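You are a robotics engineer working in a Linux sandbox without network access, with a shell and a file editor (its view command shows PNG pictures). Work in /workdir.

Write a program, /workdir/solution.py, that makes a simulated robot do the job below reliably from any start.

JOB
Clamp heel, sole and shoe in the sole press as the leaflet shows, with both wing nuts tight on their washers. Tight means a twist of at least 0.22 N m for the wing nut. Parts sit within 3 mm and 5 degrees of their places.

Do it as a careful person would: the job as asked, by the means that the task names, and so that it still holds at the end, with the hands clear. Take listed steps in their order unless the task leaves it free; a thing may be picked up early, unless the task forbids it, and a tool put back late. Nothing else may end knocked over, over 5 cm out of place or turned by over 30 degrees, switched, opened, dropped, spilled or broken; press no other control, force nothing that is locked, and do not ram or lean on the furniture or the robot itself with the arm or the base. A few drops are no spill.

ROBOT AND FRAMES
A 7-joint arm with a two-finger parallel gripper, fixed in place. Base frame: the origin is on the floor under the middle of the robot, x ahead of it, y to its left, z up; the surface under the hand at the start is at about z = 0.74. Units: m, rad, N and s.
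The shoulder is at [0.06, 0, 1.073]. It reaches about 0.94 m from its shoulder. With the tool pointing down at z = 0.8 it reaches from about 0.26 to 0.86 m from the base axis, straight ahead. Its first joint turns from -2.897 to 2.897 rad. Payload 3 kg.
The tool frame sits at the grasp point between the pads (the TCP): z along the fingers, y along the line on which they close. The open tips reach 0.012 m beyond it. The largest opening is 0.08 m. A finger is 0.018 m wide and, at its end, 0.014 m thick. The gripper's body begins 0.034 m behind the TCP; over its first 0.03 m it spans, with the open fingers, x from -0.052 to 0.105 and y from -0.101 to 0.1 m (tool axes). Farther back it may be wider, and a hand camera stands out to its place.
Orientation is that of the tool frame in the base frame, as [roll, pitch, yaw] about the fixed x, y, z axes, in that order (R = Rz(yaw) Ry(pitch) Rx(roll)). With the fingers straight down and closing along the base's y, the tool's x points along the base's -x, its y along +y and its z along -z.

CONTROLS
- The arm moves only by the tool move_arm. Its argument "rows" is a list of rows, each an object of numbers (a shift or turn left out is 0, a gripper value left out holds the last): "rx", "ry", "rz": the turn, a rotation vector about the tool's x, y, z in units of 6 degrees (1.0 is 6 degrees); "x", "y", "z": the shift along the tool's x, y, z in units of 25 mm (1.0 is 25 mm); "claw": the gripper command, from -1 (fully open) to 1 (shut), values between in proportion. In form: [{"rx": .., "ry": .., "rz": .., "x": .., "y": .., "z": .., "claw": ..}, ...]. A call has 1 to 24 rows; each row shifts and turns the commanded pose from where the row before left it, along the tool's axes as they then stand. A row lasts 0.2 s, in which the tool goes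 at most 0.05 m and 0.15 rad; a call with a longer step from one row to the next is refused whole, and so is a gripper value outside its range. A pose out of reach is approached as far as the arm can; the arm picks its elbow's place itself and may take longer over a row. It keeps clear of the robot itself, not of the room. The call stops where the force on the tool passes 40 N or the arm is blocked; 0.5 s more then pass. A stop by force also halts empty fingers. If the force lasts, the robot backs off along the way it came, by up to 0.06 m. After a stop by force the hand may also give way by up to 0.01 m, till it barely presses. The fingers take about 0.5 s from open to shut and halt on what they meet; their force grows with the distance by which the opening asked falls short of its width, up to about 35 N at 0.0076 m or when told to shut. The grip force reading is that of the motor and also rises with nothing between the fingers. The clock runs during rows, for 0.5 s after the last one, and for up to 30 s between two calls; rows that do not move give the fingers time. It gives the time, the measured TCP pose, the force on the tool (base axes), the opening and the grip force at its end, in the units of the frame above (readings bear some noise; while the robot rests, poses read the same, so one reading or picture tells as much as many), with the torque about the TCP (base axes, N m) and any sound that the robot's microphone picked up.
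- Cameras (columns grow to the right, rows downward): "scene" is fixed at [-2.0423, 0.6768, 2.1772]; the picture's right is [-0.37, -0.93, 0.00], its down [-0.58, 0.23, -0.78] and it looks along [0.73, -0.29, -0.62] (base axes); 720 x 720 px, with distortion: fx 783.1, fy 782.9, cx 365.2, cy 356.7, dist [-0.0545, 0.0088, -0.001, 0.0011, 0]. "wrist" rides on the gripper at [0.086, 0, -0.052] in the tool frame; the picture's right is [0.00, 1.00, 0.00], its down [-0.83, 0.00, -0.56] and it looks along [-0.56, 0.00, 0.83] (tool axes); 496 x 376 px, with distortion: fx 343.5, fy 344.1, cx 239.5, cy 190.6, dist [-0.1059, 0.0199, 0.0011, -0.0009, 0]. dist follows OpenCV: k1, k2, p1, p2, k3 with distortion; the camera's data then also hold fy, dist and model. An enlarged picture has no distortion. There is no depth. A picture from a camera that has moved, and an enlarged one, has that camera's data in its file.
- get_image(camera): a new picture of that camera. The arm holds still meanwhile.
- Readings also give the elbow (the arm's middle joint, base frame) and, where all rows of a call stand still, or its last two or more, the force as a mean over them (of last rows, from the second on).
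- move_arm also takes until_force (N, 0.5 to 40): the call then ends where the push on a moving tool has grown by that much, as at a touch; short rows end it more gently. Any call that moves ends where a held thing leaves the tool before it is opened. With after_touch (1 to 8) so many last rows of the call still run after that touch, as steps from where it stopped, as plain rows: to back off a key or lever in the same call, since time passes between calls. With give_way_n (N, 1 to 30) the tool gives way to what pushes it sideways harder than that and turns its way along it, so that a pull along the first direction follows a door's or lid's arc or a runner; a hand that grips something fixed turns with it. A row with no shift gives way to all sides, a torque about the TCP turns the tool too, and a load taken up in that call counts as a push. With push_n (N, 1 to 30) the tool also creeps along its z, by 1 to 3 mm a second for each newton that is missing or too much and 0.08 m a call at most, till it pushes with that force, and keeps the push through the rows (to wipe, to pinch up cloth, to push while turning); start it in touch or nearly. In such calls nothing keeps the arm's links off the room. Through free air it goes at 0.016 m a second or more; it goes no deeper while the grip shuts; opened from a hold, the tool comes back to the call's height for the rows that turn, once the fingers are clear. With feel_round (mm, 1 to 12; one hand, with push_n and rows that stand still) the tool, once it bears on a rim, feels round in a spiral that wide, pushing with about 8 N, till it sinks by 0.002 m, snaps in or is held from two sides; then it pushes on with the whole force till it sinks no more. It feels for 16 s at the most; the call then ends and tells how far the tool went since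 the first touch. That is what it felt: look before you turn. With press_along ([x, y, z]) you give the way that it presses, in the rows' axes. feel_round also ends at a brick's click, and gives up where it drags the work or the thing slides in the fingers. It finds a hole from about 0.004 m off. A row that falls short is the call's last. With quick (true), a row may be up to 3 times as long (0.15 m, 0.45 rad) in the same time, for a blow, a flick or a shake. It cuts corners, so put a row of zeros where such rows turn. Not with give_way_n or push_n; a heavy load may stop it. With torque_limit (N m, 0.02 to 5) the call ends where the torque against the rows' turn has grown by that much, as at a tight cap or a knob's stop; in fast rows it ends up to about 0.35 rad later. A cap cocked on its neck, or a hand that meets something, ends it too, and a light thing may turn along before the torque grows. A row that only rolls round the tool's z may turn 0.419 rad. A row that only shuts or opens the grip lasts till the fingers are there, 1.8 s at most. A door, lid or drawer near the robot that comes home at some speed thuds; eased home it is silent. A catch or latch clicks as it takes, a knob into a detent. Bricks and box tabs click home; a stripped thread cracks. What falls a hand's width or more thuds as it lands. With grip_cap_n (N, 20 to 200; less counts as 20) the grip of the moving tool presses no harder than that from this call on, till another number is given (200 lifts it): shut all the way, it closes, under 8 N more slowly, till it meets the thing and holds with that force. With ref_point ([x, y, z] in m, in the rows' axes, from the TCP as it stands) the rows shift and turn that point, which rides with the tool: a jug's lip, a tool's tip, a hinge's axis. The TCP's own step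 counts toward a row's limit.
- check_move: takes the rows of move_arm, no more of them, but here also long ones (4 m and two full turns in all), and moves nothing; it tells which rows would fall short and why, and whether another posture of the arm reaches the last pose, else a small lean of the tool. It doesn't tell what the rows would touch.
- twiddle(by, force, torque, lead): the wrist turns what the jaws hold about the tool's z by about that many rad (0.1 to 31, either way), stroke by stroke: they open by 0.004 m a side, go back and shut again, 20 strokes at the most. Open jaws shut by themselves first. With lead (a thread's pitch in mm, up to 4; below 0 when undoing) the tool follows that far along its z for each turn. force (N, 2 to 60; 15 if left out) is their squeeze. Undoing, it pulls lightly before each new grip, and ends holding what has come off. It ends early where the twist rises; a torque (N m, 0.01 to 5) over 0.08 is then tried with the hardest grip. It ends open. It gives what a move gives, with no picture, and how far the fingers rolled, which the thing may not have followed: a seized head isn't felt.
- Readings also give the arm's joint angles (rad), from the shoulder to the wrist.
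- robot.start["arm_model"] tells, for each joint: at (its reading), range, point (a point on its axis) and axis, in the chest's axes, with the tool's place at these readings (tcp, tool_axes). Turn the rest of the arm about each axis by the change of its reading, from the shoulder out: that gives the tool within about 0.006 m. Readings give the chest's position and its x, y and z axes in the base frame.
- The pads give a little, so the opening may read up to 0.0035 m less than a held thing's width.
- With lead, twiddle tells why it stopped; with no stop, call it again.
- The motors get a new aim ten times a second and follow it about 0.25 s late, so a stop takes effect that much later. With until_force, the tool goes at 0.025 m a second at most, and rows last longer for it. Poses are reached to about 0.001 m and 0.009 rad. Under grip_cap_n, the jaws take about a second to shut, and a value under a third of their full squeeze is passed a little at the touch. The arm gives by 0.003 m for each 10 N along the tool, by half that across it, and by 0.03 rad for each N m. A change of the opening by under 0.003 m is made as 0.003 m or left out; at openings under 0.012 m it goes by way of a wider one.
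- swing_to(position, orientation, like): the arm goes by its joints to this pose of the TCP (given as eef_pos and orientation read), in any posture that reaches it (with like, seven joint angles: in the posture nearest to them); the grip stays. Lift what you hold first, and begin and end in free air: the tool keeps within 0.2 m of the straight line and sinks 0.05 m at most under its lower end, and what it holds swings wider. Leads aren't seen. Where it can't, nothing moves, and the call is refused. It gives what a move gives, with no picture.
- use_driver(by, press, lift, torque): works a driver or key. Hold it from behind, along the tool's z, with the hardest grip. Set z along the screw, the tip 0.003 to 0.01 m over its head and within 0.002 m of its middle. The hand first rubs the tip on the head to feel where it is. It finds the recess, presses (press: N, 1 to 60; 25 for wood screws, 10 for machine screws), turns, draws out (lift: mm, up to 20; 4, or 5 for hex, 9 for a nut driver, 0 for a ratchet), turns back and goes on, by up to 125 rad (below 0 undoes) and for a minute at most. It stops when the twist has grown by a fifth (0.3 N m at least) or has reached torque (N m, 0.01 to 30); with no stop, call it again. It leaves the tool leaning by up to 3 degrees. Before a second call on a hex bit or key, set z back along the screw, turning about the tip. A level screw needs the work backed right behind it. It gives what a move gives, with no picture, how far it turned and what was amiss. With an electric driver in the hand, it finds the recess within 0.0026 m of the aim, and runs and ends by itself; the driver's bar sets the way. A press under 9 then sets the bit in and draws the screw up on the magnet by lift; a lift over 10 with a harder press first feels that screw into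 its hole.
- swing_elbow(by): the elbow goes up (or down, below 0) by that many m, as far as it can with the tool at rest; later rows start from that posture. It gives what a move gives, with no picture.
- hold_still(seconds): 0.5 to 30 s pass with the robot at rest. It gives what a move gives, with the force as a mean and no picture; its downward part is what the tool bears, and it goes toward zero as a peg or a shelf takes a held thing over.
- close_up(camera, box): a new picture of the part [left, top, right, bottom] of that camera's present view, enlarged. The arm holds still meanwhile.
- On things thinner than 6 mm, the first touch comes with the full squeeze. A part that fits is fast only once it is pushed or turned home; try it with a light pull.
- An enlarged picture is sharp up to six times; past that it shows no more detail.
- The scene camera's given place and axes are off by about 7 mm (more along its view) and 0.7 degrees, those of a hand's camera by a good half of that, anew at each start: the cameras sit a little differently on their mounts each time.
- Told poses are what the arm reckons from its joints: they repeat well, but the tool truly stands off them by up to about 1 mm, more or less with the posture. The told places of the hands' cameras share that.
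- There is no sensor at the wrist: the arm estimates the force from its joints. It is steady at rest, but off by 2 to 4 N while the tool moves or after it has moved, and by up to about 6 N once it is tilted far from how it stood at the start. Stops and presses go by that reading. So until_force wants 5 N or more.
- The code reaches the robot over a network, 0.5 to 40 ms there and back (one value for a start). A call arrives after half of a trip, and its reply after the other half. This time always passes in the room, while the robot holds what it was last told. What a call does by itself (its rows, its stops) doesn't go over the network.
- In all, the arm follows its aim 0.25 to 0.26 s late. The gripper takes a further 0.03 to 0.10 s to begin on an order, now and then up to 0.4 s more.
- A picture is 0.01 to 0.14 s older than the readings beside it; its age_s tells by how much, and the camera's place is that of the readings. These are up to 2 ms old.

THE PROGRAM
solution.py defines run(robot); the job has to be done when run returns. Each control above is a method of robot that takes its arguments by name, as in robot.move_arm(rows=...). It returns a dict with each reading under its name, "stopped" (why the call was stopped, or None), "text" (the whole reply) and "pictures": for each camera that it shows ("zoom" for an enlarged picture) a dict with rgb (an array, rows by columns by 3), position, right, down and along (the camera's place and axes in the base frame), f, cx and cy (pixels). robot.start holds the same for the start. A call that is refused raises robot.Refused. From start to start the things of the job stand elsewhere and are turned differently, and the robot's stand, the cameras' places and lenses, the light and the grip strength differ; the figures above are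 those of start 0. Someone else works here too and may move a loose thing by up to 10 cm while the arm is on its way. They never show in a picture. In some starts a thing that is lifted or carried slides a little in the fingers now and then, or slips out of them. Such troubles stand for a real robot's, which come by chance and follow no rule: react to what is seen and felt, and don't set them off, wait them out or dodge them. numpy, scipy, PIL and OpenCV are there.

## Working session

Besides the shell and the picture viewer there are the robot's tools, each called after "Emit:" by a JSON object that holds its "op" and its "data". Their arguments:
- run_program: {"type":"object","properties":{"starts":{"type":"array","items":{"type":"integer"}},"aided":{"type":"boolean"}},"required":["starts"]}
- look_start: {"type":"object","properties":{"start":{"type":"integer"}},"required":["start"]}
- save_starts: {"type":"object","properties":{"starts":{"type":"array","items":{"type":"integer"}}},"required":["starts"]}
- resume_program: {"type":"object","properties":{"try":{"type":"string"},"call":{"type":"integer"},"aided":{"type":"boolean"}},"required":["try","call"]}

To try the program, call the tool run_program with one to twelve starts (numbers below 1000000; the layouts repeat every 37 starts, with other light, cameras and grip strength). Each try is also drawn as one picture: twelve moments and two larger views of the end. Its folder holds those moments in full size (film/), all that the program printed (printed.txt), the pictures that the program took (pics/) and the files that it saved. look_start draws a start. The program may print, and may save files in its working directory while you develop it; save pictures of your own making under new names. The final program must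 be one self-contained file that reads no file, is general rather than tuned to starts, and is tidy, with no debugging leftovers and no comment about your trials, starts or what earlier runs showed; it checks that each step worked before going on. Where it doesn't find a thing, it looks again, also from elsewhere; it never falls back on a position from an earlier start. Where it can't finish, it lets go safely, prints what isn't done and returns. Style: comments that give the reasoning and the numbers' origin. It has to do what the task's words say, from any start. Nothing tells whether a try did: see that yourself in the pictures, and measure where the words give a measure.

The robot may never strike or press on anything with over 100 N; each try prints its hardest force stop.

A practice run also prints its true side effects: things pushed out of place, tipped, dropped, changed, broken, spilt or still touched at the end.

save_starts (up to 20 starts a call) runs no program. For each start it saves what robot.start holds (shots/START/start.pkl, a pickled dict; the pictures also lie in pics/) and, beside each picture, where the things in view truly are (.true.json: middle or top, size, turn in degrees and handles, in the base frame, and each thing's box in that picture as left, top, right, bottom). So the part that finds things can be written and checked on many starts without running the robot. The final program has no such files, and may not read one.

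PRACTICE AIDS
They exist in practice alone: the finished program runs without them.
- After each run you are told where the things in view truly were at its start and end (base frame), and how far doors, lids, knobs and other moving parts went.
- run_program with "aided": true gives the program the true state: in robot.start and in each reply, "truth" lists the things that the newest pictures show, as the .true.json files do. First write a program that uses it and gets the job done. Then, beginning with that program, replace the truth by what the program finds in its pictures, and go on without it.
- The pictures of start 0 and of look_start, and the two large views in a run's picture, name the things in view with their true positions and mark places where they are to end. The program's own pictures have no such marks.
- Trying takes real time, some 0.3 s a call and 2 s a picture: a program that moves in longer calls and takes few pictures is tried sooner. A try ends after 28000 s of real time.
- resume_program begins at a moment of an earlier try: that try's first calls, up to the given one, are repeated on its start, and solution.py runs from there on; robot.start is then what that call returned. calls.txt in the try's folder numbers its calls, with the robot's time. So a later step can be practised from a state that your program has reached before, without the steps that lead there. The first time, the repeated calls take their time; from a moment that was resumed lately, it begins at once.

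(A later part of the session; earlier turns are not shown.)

```bash
cd /workdir && ls && wc -l src/*.py harness.py && cat src/a_geom.py src/b_models.py
```

```text
__pycache__
aid.py
aided_stack.py
c1.py
c2.py
cal28.pkl
cals.pkl
cals2.pkl
col.py
d1.py
d2.py
d3.py
d4.py
d5.py
d6.py
dev.py
dev2.py
dv.py
ed.py
g1.py
g2.pkl
g2.py
g3.py
g3_0.5_1.pkl
g3_0.5_2.2.pkl
g3_0_1.pkl
g3_0_2.2.pkl
g4.py
g5.py
g6.py
g7.py
g8.py
g9.py
harness.py
lg.sh
lib0.py
m.png
m2.png
mont.py
mount2.pkl
old
pics
rp.py
runs
shoe2.pkl
shots
show.py
show2.py
solution.py
src
start0
survey_prog.py
t1.py
t2.py
t3.py
t4.py
t5.py
t6.py
tab.py
  202 src/a_geom.py
   98 src/b_models.py
  327 src/c_sight.py
  193 src/d_arm.py
  249 src/e_plan.py
  470 src/f_job.py
   85 harness.py
 1624 total
from collections import namedtuple
from contextlib import suppress
from copy import copy
from functools import lru_cache

import cv2
import numpy as np
from scipy.spatial import ConvexHull
from scipy.spatial.transform import Rotation

# ---------------------------------------------------------------- poses and solids

inv = np.linalg.inv
norm = np.linalg.norm


def shift(x=0.0, y=0.0, z=0.0):
    T = np.eye(4)
    T[:3, 3] = x, y, z
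    return T


def turn(x=0.0, y=0.0, z=0.0):
    """The pose turned by the rotation vector (x, y, z), in degrees."""
    T = np.eye(4)
    T[:3, :3] = cv2.Rodrigues(np.radians([x, y, z]))[0]
    return T


def nudge(d):
    """The pose given by three shifts and a rotation vector."""
    return shift(*d[:3]) @ turn(*d[3:6])


def rotvec(T):
    return Rotation.from_matrix(T[:3, :3]).as_rotvec(degrees=True)


def carry(T, points):
    return np.asarray(points, float) @ T[:3, :3].T + T[:3, 3]


def unit(v):
    return v / np.maximum(norm(v, axis=-1, keepdims=True), 1e-12)


def wrap(angle):
    return (angle + 180) % 360 - 180


def yaw_of(T):
    """The turn about the vertical that is left once the tilt of an upright thing is taken out."""
    return np.degrees(np.arctan2(T[1, 0] - T[0, 1], T[0, 0] + T[1, 1]))


def tilt_of(T):
    return np.degrees(np.arccos(np.clip(T[2, 2], -1, 1)))


def upright(T):
    return shift(*T[:3, 3]) @ turn(z=yaw_of(T))


def gap_between(A, B):
    """How far two poses are apart: (mm, degrees)."""
    return norm((A - B)[:3, 3]), norm(rotvec(inv(A) @ B))


class Solid:
    """A convex body, with the colour by which it is sought. Without one it only hides and hinders,
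    though it may still account for pixels of the colour that it looks."""

    def __init__(self, corners, colour=None, looks=None):
        corners = np.asarray(corners, float)
        hull = ConvexHull(corners)
        self.colour, self.looks = colour, looks or colour
        self.corners = corners[hull.vertices]
        self.planes = np.unique(hull.equations.round(6), axis=0)
        ends, normals = [], []
        for i, neighbours in enumerate(hull.neighbors):
            for k, j in enumerate(neighbours):
                if i < j and hull.equations[i, :3] @ hull.equations[j, :3] < 0.99999:
                    ends.append(corners[np.delete(hull.simplices[i], k)])
                    normals.append(hull.equations[[i, j], :3])
        self.ends, self.normals = np.array(ends), np.array(normals)
        self.wire = np.insert(np.vstack([self.corners, self.edge_points(5)[0]]), 3, 1, axis=1).T

    def edge_points(self, spacing):
        """Points along the edges, each with the edge's direction and the normals of its two faces."""
        start, span = self.ends[:, 0], self.ends[:, 1] - self.ends[:, 0]
        counts = np.ceil(norm(span, axis=1) / spacing).astype(int)
        edge = np.repeat(np.arange(len(span)), counts)
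        part = (np.arange(len(edge)) - (np.cumsum(counts) - counts)[edge] + 0.5) / counts[edge]
        return start[edge] + span[edge] * part[:, None], unit(span)[edge], self.normals[edge]

    def distance(self, points):
        """How far the points are outside (never too much; below zero inside)."""
        return (self.planes[:, :3] @ points.T + self.planes[:, 3:]).max(0)

    def hit(self, eye, rays, grow=0.0):
        """The multiple of each ray at which it enters the body; infinite where it misses."""
        rate = self.planes[:, :3] @ rays.T + 1e-12
        t = (grow - self.planes @ np.r_[eye, 1])[:, None] / rate
        enter, leave = np.where(rate < 0, t, 0).max(0), np.where(rate > 0, t, np.inf).min(0)
        return np.where(enter < leave, enter, np.inf)


def box(x0, x1, y0, y1, z0, z1, colour=None):
    return Solid([(x, y, z) for x in (x0, x1) for y in (y0, y1) for z in (z0, z1)], colour)


def prism(outline, z0, z1, colour=None):
    return Solid([(x, y, z) for x, y in outline for z in (z0, z1)], colour)


def ring(x, y, z, radius, count=24):
    a = np.arange(count) * 2 * np.pi / count
    return np.c_[x + radius * np.cos(a), y + radius * np.sin(a), np.full(count, z)]


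def turned(x, y, profile, colour=None, count=24):
    """A round body from (radius, height) pairs."""
    return Solid(np.vstack([ring(x, y, z, r, count) for r, z in profile]), colour)


class Shape:
    """Convex solids and marks (lines on them, such as a hole's rim), with points along all edges."""

    def __init__(self, solids, marks=()):
        self.solids = list(solids)
        self.corners = np.vstack([s.corners for s in self.solids])
        self.middle = (self.corners.min(0) + self.corners.max(0)) / 2
        self.size = np.ptp(self.corners, axis=0).max()
        self.colours = list(dict.fromkeys(s.colour for s in self.solids if s.colour))
        samples = []
        for k, solid in enumerate(self.solids):
            if solid.colour:
                points, along, normals = solid.edge_points(min(3, self.size / 45))
                # Where two solids of one colour join, no edge shows.
                keep = np.ones(len(points), bool)
                for other in self.solids:
                    if other is not solid and other.colour == solid.colour:
                        keep &= other.distance(points) > 0.05
                samples.append((points[keep], along[keep], normals[keep], np.full(keep.sum(), k)))
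        for line in marks:
            samples.append((line, unit(np.gradient(line, axis=0)), np.zeros((len(line), 2, 3)), np.full(len(line), -1)))
        if samples:
            self.points, self.along, self.normals, self.owner = map(np.concatenate, zip(*samples))

    def edges_from(self, eye):
        """The edge points that show from there, and for each the colour that ends at it ("" if none)."""
        facing = np.einsum("pfi,pi->pf", self.normals, unit(eye - self.points))
        contour = facing[:, 0] * facing[:, 1] < 0
        crease = (facing.min(1) > 0.15) & ((self.normals[:, 0] * self.normals[:, 1]).sum(1) < 0.6)
        index = np.flatnonzero(contour | crease | (self.owner < 0))
        owner = self.owner[index]
        colour = np.where(contour[index], np.array([s.colour or "" for s in self.solids])[owner], "")
        shows = np.ones(len(index), bool)
        for k, solid in enumerate(self.solids):
            t = np.where(owner == k, np.inf, solid.hit(eye, self.points[index] - eye, -0.05))
            shows &= t > 1
            colour[(t < np.inf) & (colour == (solid.colour or ""))] = ""
        return index[shows], colour[shows]


class Thing:
    """A shape at a pose in the press frame (None while that isn't known)."""

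    def __init__(self, shape, pose=None):
        self.shape, self.pose = shape, pose

    @property
    def middle(self):
        return carry(self.pose, self.shape.middle)


def placed(things):
    """The things' solids in the press frame, as (points on the edges, planes, lowest and highest corner)."""
    bodies = []
    for thing in things:
        back = inv(thing.pose)
        for solid in thing.shape.solids:
            corners = carry(thing.pose, solid.corners)
            bodies.append((thing.pose @ solid.wire, solid.planes @ back, corners.min(0), corners.max(0)))
    return bodies


def distance_to(bodies, points):
    """How far each point is from the nearest of the placed solids (never too much)."""
    return np.min([(planes[:, :3] @ points.T + planes[:, 3:]).max(0) for _, planes, _, _ in bodies], axis=0)


def clearance(bodies, others, least=60.0):
    """The smallest gap between two lists of placed solids (never too much), up to least."""
    low, high = np.array([other[2] for other in others]), np.array([other[3] for other in others])
    apart = np.array([np.maximum(low - body[3], body[2] - high).max(1) for body in bodies])
    for i, j in zip(*np.unravel_index(apart.argsort(None), apart.shape)):
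        if apart[i, j] >= least:
            break
        gap = min((others[j][1] @ bodies[i][0]).max(0).min(), (bodies[i][1] @ others[j][0]).max(0).min())
        least = min(least, max(gap, apart[i, j]))
    return least
from a_geom import *
# ---------------------------------------------------------------- the shapes of the things
# Sizes are measured in enlarged pictures from several sides. The press frame has its origin on
# the board under the middle of the press, x from HEEL to TOE and z up.

STUD_X, STUD_TOP = 150.0, 145.0
PLATE_TOP, BENCH_TOP = 14.0, -9.0
STAND_Y, STAND_TOP = -170.0, 56.0
BAR_TOP = 132.8                      # with the bar lying on the shoe
NUT_START, NUT_SEAT = 142.8, 135.2   # a nut's underside when it is first on the stud, and on its washer
PITCH = 1.25                         # of an M8 thread

# The sole's outline as (x, left edge, right edge). Heel and toe pad are cut to the same line.
SOLE_LINE = np.array([
    (-119, 1, -1), (-117.5, 8.6, -8.6), (-114, 16.7, -16.7), (-108, 22.4, -22.6), (-100, 26.6, -26.7),
    (-92, 28.4, -27.9), (-75, 29.4, -28.1), (-64, 29.3, -27.6), (-55, 28.9, -25.8), (-38, 28.4, -22.8),
    (-24, 29.1, -21.4), (-12, 30.1, -20.8), (0, 32.7, -23.1), (12, 36.2, -27.6), (19, 37.6, -30.5),
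    (34, 40.0, -37.8), (45, 40.6, -40.1), (60, 39.0, -40.5), (73, 36.1, -39.8), (86, 30.8, -36.1),
    (99, 24.0, -30.6), (110, 17.1, -24.1), (116, 12.0, -18.8), (119, 6.8, -13.2)])


def sole_outline(x0, x1):
    part = SOLE_LINE[(SOLE_LINE[:, 0] >= x0) & (SOLE_LINE[:, 0] <= x1)]
    return np.vstack([part[:, [0, 2]], part[::-1, :2]])


def upper(*sections):
    """A piece of the shoe through rounded cross-sections, each given as (x, left edge, right edge, height)."""
    arch = (1, 0), (0.98, 0.25), (0.88, 0.5), (0.66, 0.76), (0.25, 0.98)
    return Solid([(x, (left + right) / 2 + side * wide * (left - right) / 2, high * height)
                  for x, left, right, height in sections for side in (-1, 1) for wide, high in arch], looks="grey")


PINS = [(-114.5, 22.7), (-114.5, -22.7), (-59.3, 33.3), (-58.8, -30.5),
        (45.6, 45.0), (45.1, -43.5), (109.4, 23.0), (109.2, -28.6)]
PRESS = Shape(
    [box(-169.6, 169.6, -59.7, 59.7, 2.5, PLATE_TOP - 0.3, "green"), prism(sole_outline(19, 119), 14, 30, "red"),
     box(-54, -50, -17, 17, 14, 22)]
    + [turned(x, y, [(3, 14), (3, 41), (1.1, 49)], "grey", 12) for x, y in PINS]
    + [turned(x, 0, [(7.5, 14), (7.5, 19)], count=12) for x in (-STUD_X, STUD_X)]
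    + [turned(x, 0, [(4, 14), (4, STUD_TOP - 1.7), (3, STUD_TOP)], "grey") for x in (-STUD_X, STUD_X)])
BOARD = Shape(
    [box(-420, 420, -220, 100, BENCH_TOP, 0), box(-700, 580, -252, 500, -50, BENCH_TOP)]
    + [box(x - 8, x + 8, STAND_Y - 25, STAND_Y + 25, 0, STAND_TOP, "tan") for x in (-125, 125)]
    + [box(-390, -340, y - 5, y + 5, 0, 8, "tan") for y in (10, -130)]   # rests for the sole,
    + [box(238, 282, y - 5, y + 5, 0, 8, "tan") for y in (27.5, -7.5)]   # the heel
    + [box(341, 349, y - 20, y + 20, 0, 8, "tan") for y in (10, -50)])   # and the washers
# The hand stays off the trays beside the board, the shelves past the bench and the robot's own column.
KEEP_OUT = Shape([box(-700, -515, -245, 200, BENCH_TOP, 50), box(630, 700, -400, 400, -50, 600)])
COLUMN = Shape([turned(0, 0, [(105, -350), (105, 80)], count=12)])
LEAFLET = Shape([Solid([(x, y + back, z) for x in (-209.3, 209.3) for y, z in ((-94.5, 4.5), (50.4, 267))
                        for back in (0, 3)], "grey"),
                 Solid([(x, y, z) for x in (-205, 205) for y, z in ((-90, 0), (52, 260), (97, 0))], looks="grey")])

HEEL = Shape(prism(sole_outline(-119, -55) + [87, 0], *layer) for layer in ((15.7, 16, "brown"), (0, 15.7, "tan")))
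SOLE = Shape([prism(sole_outline(a, b), 0, 6, "tan") for a, b in
              ((-119, -55), (-55, -38), (-38, -12), (-12, 0), (0, 19), (19, 119))])
# The yellow last shows above the shoe's collar, given as (x, middle, half width, height).
COLLAR = [(-110.2, 0, 2.9, 52), (-107, 0.2, 8.6, 50.6), (-98, 0, 14.7, 50), (-88, 0.2, 16.5, 48.7),
          (-72, 0.5, 17.9, 46.7), (-52, 1.1, 17.9, 44.3), (-35, 2.7, 15.7, 47.3), (-19.3, 3.8, 12.5, 54.2),
          (-14, 4.3, 3.4, 65.5), (-94, 0, 5, 68), (-24, 3.8, 4, 69)]
SHOE = Shape(
    [Solid([(x, y + side * half, z) for x, y, half, z in COLLAR for side in (-1, 1)], "yellow"),
     upper((-114, 6, -6, 40), (-108, 16, -16, 43), (-96, 23, -23, 43), (-75, 25, -24, 43), (-12, 26, -17, 43)),
     upper((-12, 26, -17, 62), (15, 32, -25, 50)),
     upper((15, 32, -25, 49), (35, 35.5, -34, 42), (55, 35.5, -36, 37), (75, 31, -35, 33),
           (95, 22, -27, 27), (108, 13, -19, 20), (113, 5, -11, 13))],
    [ring(-68, 0, 70, 4.7)])
BAR = Shape([prism([(sx * x, sy * y) for sx in (-1, 1) for sy in (-1, 1) for x, y in ((168, 13), (165, 16))],
                   0, 18, "tan"),
             box(-84.5, -38.5, -13, 13, -8, 0, "red"),
             box(58.5, 80.5, -14, 14, -43, 0, "tan"), box(58.5, 80.5, -14, 14, -49, -43, "red")],
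            [ring(x, 0, 18, 5) for x in (-STUD_X, STUD_X)])
WASHER = Shape([turned(0, 0, [(13, 0), (13, 2.4)], "grey", 32)], [ring(0, 0, 2.4, 4.5, 48)])
WING = [(6.3, 2.2), (16, 6), (21, 14), (19.8, 22), (13.2, 22.8), (6.5, 11.6)]
NUT = Shape([turned(0, 0, [(8.5, 0), (8.5, 11)], "brass")]
            + [Solid([(side * x, y, z) for x, z in WING for y in (-1.7, 1.7)], "brass") for side in (-1, 1)],
            [ring(0, 0, 11, 4.25), ring(0, 0, 0, 4.25)])


@lru_cache(None)
def fingers(opening):
    """The fingers in the tool frame. They flare outward from the pads toward the hand."""
    pad = [(9, 0, 12), (9, 14, 12), (9, 0, -8), (9, 15, -8)]
    shank = [(9, 2, -8), (9, 15, -8), (10.5, 10, -37), (10.5, 27, -37)]
    return Shape(Solid([(end * x, side * (opening / 2 + y), z) for x, y, z in piece for end in (-1, 1)], "grey")
                 for side in (-1, 1) for piece in (pad, shank))


# The hand: its body, the box on its back, the camera with its strut, and the arm's last link.
HAND = Shape([Solid([(end * x, side * y, z) for x, y, z in ((14, 93, -33.5), (18, 101, -42), (20, 102, -100))
                     for end in (-1, 1) for side in (-1, 1)]),
              box(-53, 0, -18, 18, -95, -44),
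              Solid([(x, y, z) for x, z in ((67, -68), (88, -46), (112, -62), (98, -90)) for y in (-18, 18)]),
              Solid([(x, y, z) for x, z in ((0, -88), (80, -62), (90, -85), (0, -110)) for y in (-7, 7)]),
              box(-37, 37, -100, 100, -145, -92), turned(0, 0, [(46, -85), (58, -270)], count=12)])
# The forearm, from the sixth joint: z is that joint's axis, along which it bulges, and x points to the elbow.
FOREARM = Shape([Solid(np.vstack([ring(0, 0, -55, 55, 10), ring(0, 0, 135, 50, 10), ring(0, 0, 200, 60, 8)[:, ::-1]]))])
```

```bash
cd /workdir && cat src/d_arm.py src/e_plan.py
```

```text
from a_geom import *
# ---------------------------------------------------------------- the arm

DOWN = np.diag([-1.0, 1, -1, 1])
# The hand camera's nominal place and axes in the tool frame, from the robot's description.
CAMERA = shift(86, 0, -52) @ turn(y=-34.2) @ turn(z=90)


def tool_at(x, y, z, heading):
    """Fingers straight down; heading is the way in which the camera then looks."""
    return shift(x, y, z) @ turn(z=heading) @ DOWN


def heading_of(T):
    return yaw_of(T @ DOWN)


def lean_of(T):
    return rotvec(T @ DOWN @ turn(z=-heading_of(T)))


class Arm:
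    """Moves the tool to poses given in a work frame (at first the base, later the press)."""

    def __init__(self, robot):
        self.robot = robot
        self.frame = np.eye(4)
        model = robot.start["arm_model"]
        chest = np.eye(4)
        chest[:3, :3] = np.transpose(robot.start["chest axes"])
        chest[:3, 3] = np.multiply(robot.start["chest position"], 1000)
        self.rest = np.array(model["at"])
        self.range = np.array(model["range"])
        self.pivots = carry(chest, np.multiply(model["point"], 1000))
        self.axes = unit(np.array(model["axis"]) @ chest[:3, :3].T)
        self.take(robot.start)
        self.rest_tool = self.told.copy()
        self.aim = self.told.copy()

    def take(self, reply):
        self.reply = reply
        self.told = shift(*np.multiply(reply["eef_pos"], 1000))
        self.told[:3, :3] = Rotation.from_euler("xyz", reply["orientation"]).as_matrix()
        self.torque = reply["moment"][2]
        self.opening = reply["opening"] * 1000

    @property
    def pose(self):
        """Where the tool is by its readings."""
        return inv(self.frame) @ self.told

    @property
    def target(self):
        """Where the tool was last sent; rows count from there."""
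        return inv(self.frame) @ self.aim

    @property
    def shoulder(self):
        return carry(inv(self.frame), self.pivots[1])

    def bearing(self, place):
        """The direction from the shoulder to a place."""
        d = np.asarray(place)[:2] - self.shoulder[:2]
        return np.degrees(np.arctan2(d[1], d[0]))

    def twist(self, T):
        """The heading as counted from the bearing. The last joint allows -119 to 209 degrees."""
        return wrap(heading_of(T) - self.bearing(T[:3, 3]) - 45) + 45

    def brought_to(self, T, place):
        """The pose T at another place, with the wrist twisted as before."""
        return shift(*place) @ turn(z=self.bearing(place) - self.bearing(T[:3, 3])) @ shift(*-T[:3, 3]) @ T

    def chain(self, angles):
        """The tool's pose, and each joint's pivot and axis, in the base frame."""
        T, pivots, axes = np.eye(4), [], []
        for pivot, axis, angle in zip(self.pivots, self.axes, angles - self.rest):
            pivots.append(carry(T, pivot))
            axes.append(T[:3, :3] @ axis)
            joint = turn(*np.degrees(axis * angle))
            joint[:3, 3] = pivot - joint[:3, :3] @ pivot
            T = T @ joint
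        return T @ self.rest_tool, np.array(pivots), np.array(axes)

    def posture(self, T):
        """Joint angles for a pose, with no joint near its end, or None. The elbow is up, but close to
        the base it has to go out to one side."""
        if not -108 < self.twist(T) < 198:
            return None
        goal = self.frame @ T
        wrist = carry(goal, [0, 0, -207]) - self.pivots[0]
        swing, roll = np.arctan2(wrist[1], wrist[0]), -np.radians(self.twist(T))
        angles = self.solve(goal, [swing, 0.3, 0, 1.9, 0, 0.9, roll], 0.5)
        if angles is None and norm(wrist) < 330:
            angles = self.solve(goal, [swing + 0.9, -0.7, -1.1, 2.9, -1, 0.8, roll + 0.6], 1.2)
        return angles

    def solve(self, goal, angles, elbow_out):
        low, high = self.range[:, 0] + 0.1, self.range[:, 1] - 0.1
        low[1:5] = -1.35, -elbow_out, 0.7, -1.6   # the arm is fully stretched at 0.47 rad, and clumsy near that
        high[2:5] = elbow_out, 3.02, 1.6
        angles = np.array(angles)
        for _ in range(30):
            now, pivots, axes = self.chain(angles)
            error = np.r_[(goal - now)[:3, 3] / 300, np.radians(rotvec(goal @ inv(now)))]
            if norm(error) < 0.002:
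                return angles
            J = np.c_[np.cross(axes, now[:3, 3] - pivots) / 300, axes].T
            free = np.array([1, 1, 0.3, 1, 1, 1, 1])
            for _ in range(2):
                step = (J * free).T @ np.linalg.solve(J * free @ J.T + 1e-3 * np.eye(6), error)
                free = free * ~((angles <= low) & (step < 0) | (angles >= high) & (step > 0))
            angles = np.clip(angles + step * min(1, 0.5 / max(norm(step), 1e-9)), low, high)
        return None

    def reaches(self, *poses):
        return all(self.posture(T) is not None for T in poses)

    def between(self, A, B, pace, spin=8.0):
        """Poses from A to B, a row apart, turning the way round that the wrist allows."""
        sweep = self.twist(B) - self.twist(A) + wrap(self.bearing(B[:3, 3]) - self.bearing(A[:3, 3]))
        heading, lean, way = heading_of(A), lean_of(A), (B - A)[:3, 3]
        tip = lean_of(B) - lean
        count = max(1, int(np.ceil(norm(way) / pace)), int(np.ceil((abs(sweep) + norm(tip)) / spin)))
        return [shift(*(A[:3, 3] + t * way)) @ turn(*(lean + t * tip)) @ turn(z=heading + t * sweep) @ DOWN
                for t in np.arange(1, count + 1) / count]

    def follow(self, path, **options):
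        """Runs a list of poses as rows. False if the robot stopped before the end."""
        for first in range(0, len(path), 24):
            rows, before = [], self.target
            for T in path[first:first + 24]:
                step = inv(before) @ T
                values = np.r_[step[:3, 3] / 25, rotvec(step) / 6].round(6).tolist()
                rows.append(dict(zip(("x", "y", "z", "rx", "ry", "rz"), values)))
                before = T
            self.take(self.robot.move_arm(rows=rows, **options))
            if self.reply["stopped"]:
                self.aim = self.told.copy()
                return False
            self.aim = self.frame @ before
        return True

    def move(self, *poses, pace=45.0, settle=0, **options):
        """Goes through the poses on straight lines, pace mm to a row."""
        for _ in range(2):
            path = [self.target]
            for T in poses:
                path += self.between(path[-1], T, pace)
            done = self.follow(path[1:] + path[-1:] * settle, **options)
            # Rows are relative, so the idea of the aim is drawn toward the readings to keep it from drifting.
            error = inv(self.aim) @ self.told
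            near = norm(error[:3, 3]) < 4 and norm(rotvec(error)) < 1.5
            self.aim = self.aim @ nudge(np.r_[error[:3, 3], rotvec(error)] * (0.25 if near else 1))
            if near or norm(error[:3, 3]) > 15:
                break
            poses = poses[-1:]
        return done and near

    def trim(self, T):
        """Takes out what a move has left between the readings and the pose T."""
        for _ in range(3):
            off, askew = gap_between(self.pose, T)
            if off > 0.25 or askew > 0.1:
                self.aim = self.told.copy()
                self.follow(self.between(self.pose, T, 10) + [T])
        self.aim = self.told.copy()

    def jaws(self, *widths):
        self.take(self.robot.move_arm(rows=[{"claw": float(np.clip(1 - w / 40, -1, 1))} for w in widths]))

    def feel(self, width):
        """Presses down lightly and feels round for a hole."""
        down = -self.told[2, :3]
        self.take(self.robot.move_arm(rows=[{}] * 4, push_n=8, feel_round=width, press_along=down.tolist()))
        self.aim = self.told.copy()

    def roll(self, angle, pace, **options):
        """Turns the tool about its own axis (clockwise from above), pace degrees to a row."""
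        count = int(np.ceil(abs(angle) / pace))
        return self.follow([self.target @ turn(z=a) for a in np.linspace(0, angle, count + 1)[1:]], **options)

    def raise_elbow(self):
        """The elbow wanders off to one side while the wrist rolls, and that uses up the wrist's range."""
        here = self.target
        high = shift(z=max(0, 260 - here[2, 3])) @ here   # a swing may sink by 50 mm
        angles = self.posture(high)
        if angles is not None and abs(angles[2]) < 0.5 and abs(angles - self.reply["joint angles"])[::2].max() > 0.7:
            self.move(high)
            orientation = Rotation.from_matrix(self.aim[:3, :3]).as_euler("xyz")
            self.take(self.robot.swing_to(position=(self.aim[:3, 3] / 1000).tolist(),
                                          orientation=orientation.tolist(), like=angles.tolist()))
            self.move(here, settle=2)
from c_sight import *
from d_arm import *
# ---------------------------------------------------------------- the parts and how they can be held

# A grip is a pair of contacts, width apart along the y of its frame. The tool may pitch about that
# line, and the contacts lie ahead mm beyond the TCP. Up to a pitch of exact, it will do for fitting
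# the part into the press; other grips only serve to set a part down for a better one.
Grip = namedtuple("Grip", "frame width ahead pitch exact cost", defaults=(-1, 0))
Grasp = namedtuple("Grasp", "cost pose width exact by_touch opening")
# A plan takes a part with a grasp and lets it go at a pose, from which it settles at rest (None: its place).
Plan = namedtuple("Plan", "cost grasp pose rest")
NO_PLAN = Plan(np.inf, None, None, None)
HOVER = 55.0   # a grasp begins this far back along the fingers, where the camera sees the part well


class Part(Thing):
    """A loose thing with its place in the press and the ways in which it can lie about.

    It comes down from drop_in mm over its place, which clears pins or studs. Let go at a tilt of up
    to flop degrees, it rocks upright. For a part that spins, any turn about the vertical will do."""

    def __init__(self, name, shape, goal, drop_in, grips, rests=(), flop=0, spins=False):
        super().__init__(shape)
        self.name, self.goal, self.drop_in, self.grips = name, goal, drop_in, grips
        self.rests, self.flop, self.spins = [np.eye(4), *rests], flop, spins
        self.fitted = False

    def is_in_place(self):
        """The limits leave room for the error of seeing within the 3 mm and 5 degrees allowed."""
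        off = self.middle - carry(self.goal, self.shape.middle)
        if self.spins:   # what is round a stud and low enough can't be wrong
            return norm(off[:2]) < 3 and -9 < off[2] < (1.4 if self.shape is NUT else 3) and tilt_of(self.pose) < 7
        return norm(off[:2]) < 1.7 and abs(off[2]) < 2.5 and gap_between(self.pose, self.goal)[1] < 2.8


def parts_in_order():
    """The leaflet's order. Each place is on top of the part before."""
    across = turn(z=90)
    parts = [
        Part("heel", HEEL, shift(-87, 0, 14.6), 42,
             [Grip(shift(5, 0.6, 11), 57.5, 4, 40, 20), Grip(shift(0, 0, 11) @ across, 64, 4, 40, cost=3)]),
        Part("sole", SOLE, shift(0, 0, 30.5), 28, [Grip(shift(-15, 4.5, 3), 53, 5, 30, 20)]),
        # The shoe narrows upward and holds only low down, with the palm just over the last.
        Part("shoe", SHOE, shift(0, 0, 36.3), 22, [Grip(shift(-35, 3, 29), 46, 8.5, 20, 20)]),
        Part("bar", BAR, shift(0, 0, BAR_TOP - 18), 37,
             [Grip(shift(x, 0, 9), 32, 3, 20, 20, abs(x - 5) / 5) for x in (5, -25, 35)]
             + [Grip(shift(x, 0, 9) @ turn(x=90), 18, 2, 180, cost=abs(x - 5) / 5) for x in (5, -24, 42)],
             [turn(y=-12), turn(x=90), turn(x=-90)], flop=48)]
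    ends = (("toe", STUD_X), ("heel", -STUD_X))
    parts += [Part(f"washer at the {end}", WASHER, shift(x, 0, BAR_TOP), 19,
                   [Grip(shift(z=1.7) @ turn(z=a), 26, 7.5, 30, 10) for a in range(0, 180, 20)],
                   [turn(x=25)], spins=True) for end, x in ends]
    parts += [Part(f"wing nut at the {end}", NUT, shift(x, 0, NUT_START), 9,
                   [Grip(shift(z=7), 17, 8, 40, 0), Grip(shift(z=14.5) @ across, 41.5, 5, 180, cost=4)]
                   + [Grip(shift(x, 0, 17.5), 3.4, 7, 40, cost=2) for x in (-15, 15)],
                   [turn(x=35), turn(y=35), turn(y=19) @ turn(x=90), turn(y=-19) @ turn(x=90), turn(x=118)],
                   flop=21, spins=True) for end, x in ends]
    return parts


class Planner:
    """Finds grasps and ways for the hand among obstacles."""

    def __init__(self, arm, obstacles):
        self.arm, self.obstacles = arm, placed(obstacles)

    def finger_room(self, tool, *openings):
        return clearance(placed(Thing(fingers(round(opening)), tool) for opening in openings), self.obstacles, 6.0)

    def room(self, tool, opening, load=None, least=60.0):
        """The room round hand, fingers and a load (given in the tool frame)."""
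        things = [Thing(HAND, tool), Thing(fingers(round(opening)), tool)]
        return clearance(placed(things + ([Thing(load.shape, tool @ load.pose)] if load else [])), self.obstacles, least)

    def strain(self, tool, opening):
        """What it costs to have the hand at a pose and to draw it out again; infinite if it can't be."""
        lean = norm(lean_of(tool))
        if lean > 85 or carry(tool, HAND.corners)[:, 2].min() < BENCH_TOP + 3:
            return np.inf
        room = clearance(placed([Thing(HAND, tool)]), self.obstacles, 12.0)
        hover = tool @ shift(z=-HOVER)
        way_out = [tool @ shift(z=-HOVER / 3), tool @ shift(z=-HOVER * 2 / 3)] + [shift(z=z) @ hover for z in (0, 30, 60, 90)]
        if room < 1.8 or any(self.room(T, opening, least=2.0) < 1.5 for T in way_out):
            return np.inf
        angles = self.arm.posture(tool)
        if angles is None or not self.arm.reaches(hover, shift(z=50) @ tool, shift(z=90) @ hover):
            return np.inf
        wrist = carry(inv(self.arm.frame), self.arm.chain(angles)[1][5])
        if clearance(placed([Thing(WRIST, shift(*wrist))]), self.obstacles, 6.0) < 5:
            return np.inf
        return 0.1 * lean + 20 / room + 0.05 * max(0, abs(self.arm.twist(tool) - 45) - 115)

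    def grasps(self, part):
        """All grasps that the part allows as it lies, cheapest first."""
        found, itself = [], placed([part])
        for grip, side, pitch, aside in ((grip, side, pitch, aside) for grip in part.grips for side in (0, 180)
                                         for pitch in range(-grip.pitch, grip.pitch + 1, 10)
                                         for aside in ((0,) if abs(pitch) <= grip.exact else (0, -4, 4))):
            line = part.pose @ grip.frame @ turn(z=side) @ turn(y=pitch) @ DOWN
            exact, tool = abs(pitch) <= grip.exact, line
            slope = np.degrees(np.arcsin(np.clip(line[2, 1], -1, 1)))
            if line[2, 2] > -0.6 or abs(slope) > 28:
                continue
            if not exact or abs(slope) > 16:   # level jaws let both fingertips reach the ground
                exact, tool = False, line @ turn(*(-slope * unit(np.cross([0, 1, 0], line[2, :3]))))
            for back in np.arange(grip.ahead, 11.6, 0.75):
                T = tool @ shift(aside, 0, -back)
                contacts = carry(inv(T) @ line, [(0, -grip.width / 2, 0), (0, grip.width / 2, 0)])
                on_pad = min(12 - contacts[:, 2].max(), 9 - abs(contacts[:, 0]).max())
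                if on_pad < 0.5:
                    break
                need = -0.8 if on_pad < 1.3 else 0.1   # at the very tips, touch decides
                for spare in (18, 10):
                    opening = min(80, grip.width + spare)
                    room = self.finger_room(T, opening, grip.width)
                    if room > need:
                        break
                hand = placed([Thing(HAND, T)])
                if room > need and clearance(hand, itself + self.obstacles, 2.0) > 1.8:
                    cost = grip.cost + self.strain(T, opening) + 8 / on_pad + 3 / (1 + abs(room)) + 0.1 * abs(pitch) * exact + 20 / spare
                    by_touch = (on_pad < 3 and room < 1.5) or clearance(hand, itself) < 3
                    if cost < np.inf:
                        found.append(Grasp(cost, inv(part.pose) @ T, grip.width, exact, by_touch, opening))
                    break
        return sorted(found, key=lambda grasp: grasp.cost)

    def release_cost(self, grasp, pose):
        """What it costs to let go at a pose. Fingertips that stand out below the part may land first."""
        tool = pose @ grasp.pose
        if carry(tool, HAND.corners)[:, 2].min() > 2:
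            for short in (0, 2, 4.5):
                room = self.finger_room(shift(z=short) @ tool, grasp.width, grasp.width + 9)
                if room > 0:
                    return short + 2 / (1 + room) + self.strain(tool, grasp.width + 9)
        return np.inf

    def goal_for(self, part, grasp):
        """The cheapest way to fit the part with a grasp, as (cost, pose)."""
        if not grasp.exact:
            return np.inf, None
        goals = [part.goal]
        if part.spins:   # a nut goes on with the wrist wound back, ready for the first turn
            twists = (180, 160) if part.shape is NUT else range(-30, 91, 30)
            goals = [part.goal @ turn(z=twist - self.arm.twist(part.goal @ grasp.pose)) for twist in twists]
        return min(((self.release_cost(grasp, goal), goal) for goal in goals), key=lambda entry: entry[0])

    def direct(self, part, grasps):
        """The best way to take the part straight to its place."""
        best = NO_PLAN
        for grasp in grasps:
            if grasp.cost + 2.5 < best.cost:
                cost, goal = self.goal_for(part, grasp)
                if grasp.cost + cost < best.cost:
                    best = Plan(grasp.cost + cost, grasp, goal, None)
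        return best

    def spots(self, part, attitude, count):
        """Free poses on the board for a part in that attitude, each with a cost. The best are near the
        part and at an easy reach."""
        attitude = shift(z=-carry(attitude, part.shape.corners)[:, 2].min()) @ attitude
        places = np.mgrid[-390:391:20, -190:71:20, 0:1].reshape(3, -1).T
        others = [body for body in self.obstacles if body[3][2] > 0.5]
        space = np.clip(distance_to(others, places + [0, 0, 4]), 1, 80)
        costs = norm(places - part.middle, axis=1) / 200 + 200 / space \
            + abs(norm((places - self.arm.shoulder)[:, :2], axis=1) - 480) / 100
        spots = []
        for cost, place in sorted(zip(costs[space > 15], places[space > 15].tolist())):
            if len(spots) < count and all(norm(spot[:3, 3] - place) > 60 for _, spot in spots):
                for yaw in range(0, 360, 30):
                    there = Thing(part.shape, shift(*place) @ turn(z=yaw) @ attitude)
                    on_board = (abs(carry(there.pose, part.shape.corners)[:, :2] - [0, -60]) < [418, 158]).all()
                    if on_board and clearance(placed([there]), others, 13.0) > 12:
                        spots.append((cost, there.pose))
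        return spots

    def set_down(self, part, grasps, spots, flop, next_cost):
        """The cheapest way to one of the spots, counting what the next step from there costs."""
        options, base = [], part.shape.solids[0].corners
        for grasp in grasps[:60]:
            away = unit(grasp.pose[:3, 2] * [1, 1, 0])
            edge = away * (base @ away).max()
            for tilt in np.linspace(0, flop, 7) if flop and grasp.pose[2, 2] > -0.85 else (0,):
                tipped = shift(*edge) @ turn(*(tilt * np.cross([0, 0, 1], away))) @ shift(*-edge)
                for cost, spot in spots:
                    cost += grasp.cost + 12 * (tilt / max(flop, 1)) ** 2
                    tool = spot @ tipped @ grasp.pose
                    if tilt_of(tool @ DOWN) < 85 and carry(tool, HAND.corners)[:, 2].min() > 2:
                        options.append((cost + 0.1 * tilt_of(tool @ DOWN), cost, grasp, spot @ tipped, spot))
        best, after = NO_PLAN, {}
        for bound, cost, grasp, pose, spot in sorted(options, key=lambda entry: entry[0])[:4000]:
            if bound + 2 + after.get(id(spot), min(after.values(), default=0)) < best.cost - 1 or best is NO_PLAN:
                cost += self.release_cost(grasp, pose) if after.get(id(spot), 0) < np.inf else np.inf
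                if cost < np.inf and id(spot) not in after:
                    there = copy(part)
                    there.pose = spot
                    after[id(spot)] = next_cost(there, self.grasps(there)).cost
                if cost + after.get(id(spot), 0) < best.cost:
                    best = Plan(cost + after[id(spot)], grasp, pose, spot)
        return best

    def detour(self, part, grasps):
        """Sets the part upright where a direct move can follow. The hand may have to lean far for that,
        which it can only do high up: the bar has its stands, a nut the top of the fitted bar."""
        if part.shape is BAR:
            spots = [(0, shift(0, STAND_Y, STAND_TOP) @ turn(z=yaw)) for yaw in (0, 180)]
        else:
            spots = self.spots(part, np.eye(4), 60)
        if part.shape is NUT and tilt_of(part.pose) > 60:
            spots += [(6, shift(x, 0, BAR_TOP) @ turn(z=yaw)) for x in (0, 90) for yaw in range(0, 360, 15)]
        return self.set_down(part, grasps, spots, part.flop, self.direct)

    def plan(self, part):
        """The next move for a part: to its place, else to stand it up for a better grasp, else, as it
        lies, out into the open."""
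        grasps = self.grasps(part)
        plan = self.direct(part, grasps)
        if plan.cost > 20:
            plan = min(plan, self.detour(part, grasps), key=lambda plan: plan.cost + 8 * (plan.rest is not None))
        if plan is NO_PLAN:
            spots = self.spots(part, shift(*-part.pose[:3, 3]) @ part.pose, 20)
            plan = self.set_down(part, grasps, spots, 0, self.detour)
        return plan

    def route(self, start, goal, opening, load):
        """Poses that lead up from start, over all things on the way and down to goal. A load stays as
        low as it can, and goes round the front of the press if that is lower."""
        margin, routes = 18 if load else 28, []
        detours = [[]]
        if load:
            corners = [self.arm.brought_to(T, (T[0, 3], -115, min(start[2, 3], goal[2, 3]))) for T in (start, goal)]
            detours += [corners[1:], corners] * self.arm.reaches(*corners)
        for detour in detours:
            path = [start]
            for T in detour + [goal]:
                path += self.arm.between(path[-1], T, 30)
            heights = []
            for T in path:
                z = max(T[2, 3], 330)
                while z > T[2, 3]:
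                    spare = self.room(shift(z=z - T[2, 3]) @ T, opening, load, 150.0) - margin
                    if spare < 4:
                        break
                    z = max(T[2, 3], z - spare)
                heights.append(z)
            lifted = np.where(np.array(heights) > [T[2, 3] + 0.1 for T in path], heights, -np.inf)
            heights = np.max([heights, np.r_[lifted[1:], -np.inf], np.r_[-np.inf, lifted[:-1]]], axis=0)
            heights = np.minimum(np.maximum.accumulate(heights), np.maximum.accumulate(heights[::-1])[::-1])
            routes.append(((heights + 20).sum(), [shift(z=z - T[2, 3]) @ T for z, T in zip(heights, path)]))
        return min(routes, key=lambda entry: entry[0])[1] + [goal]
```

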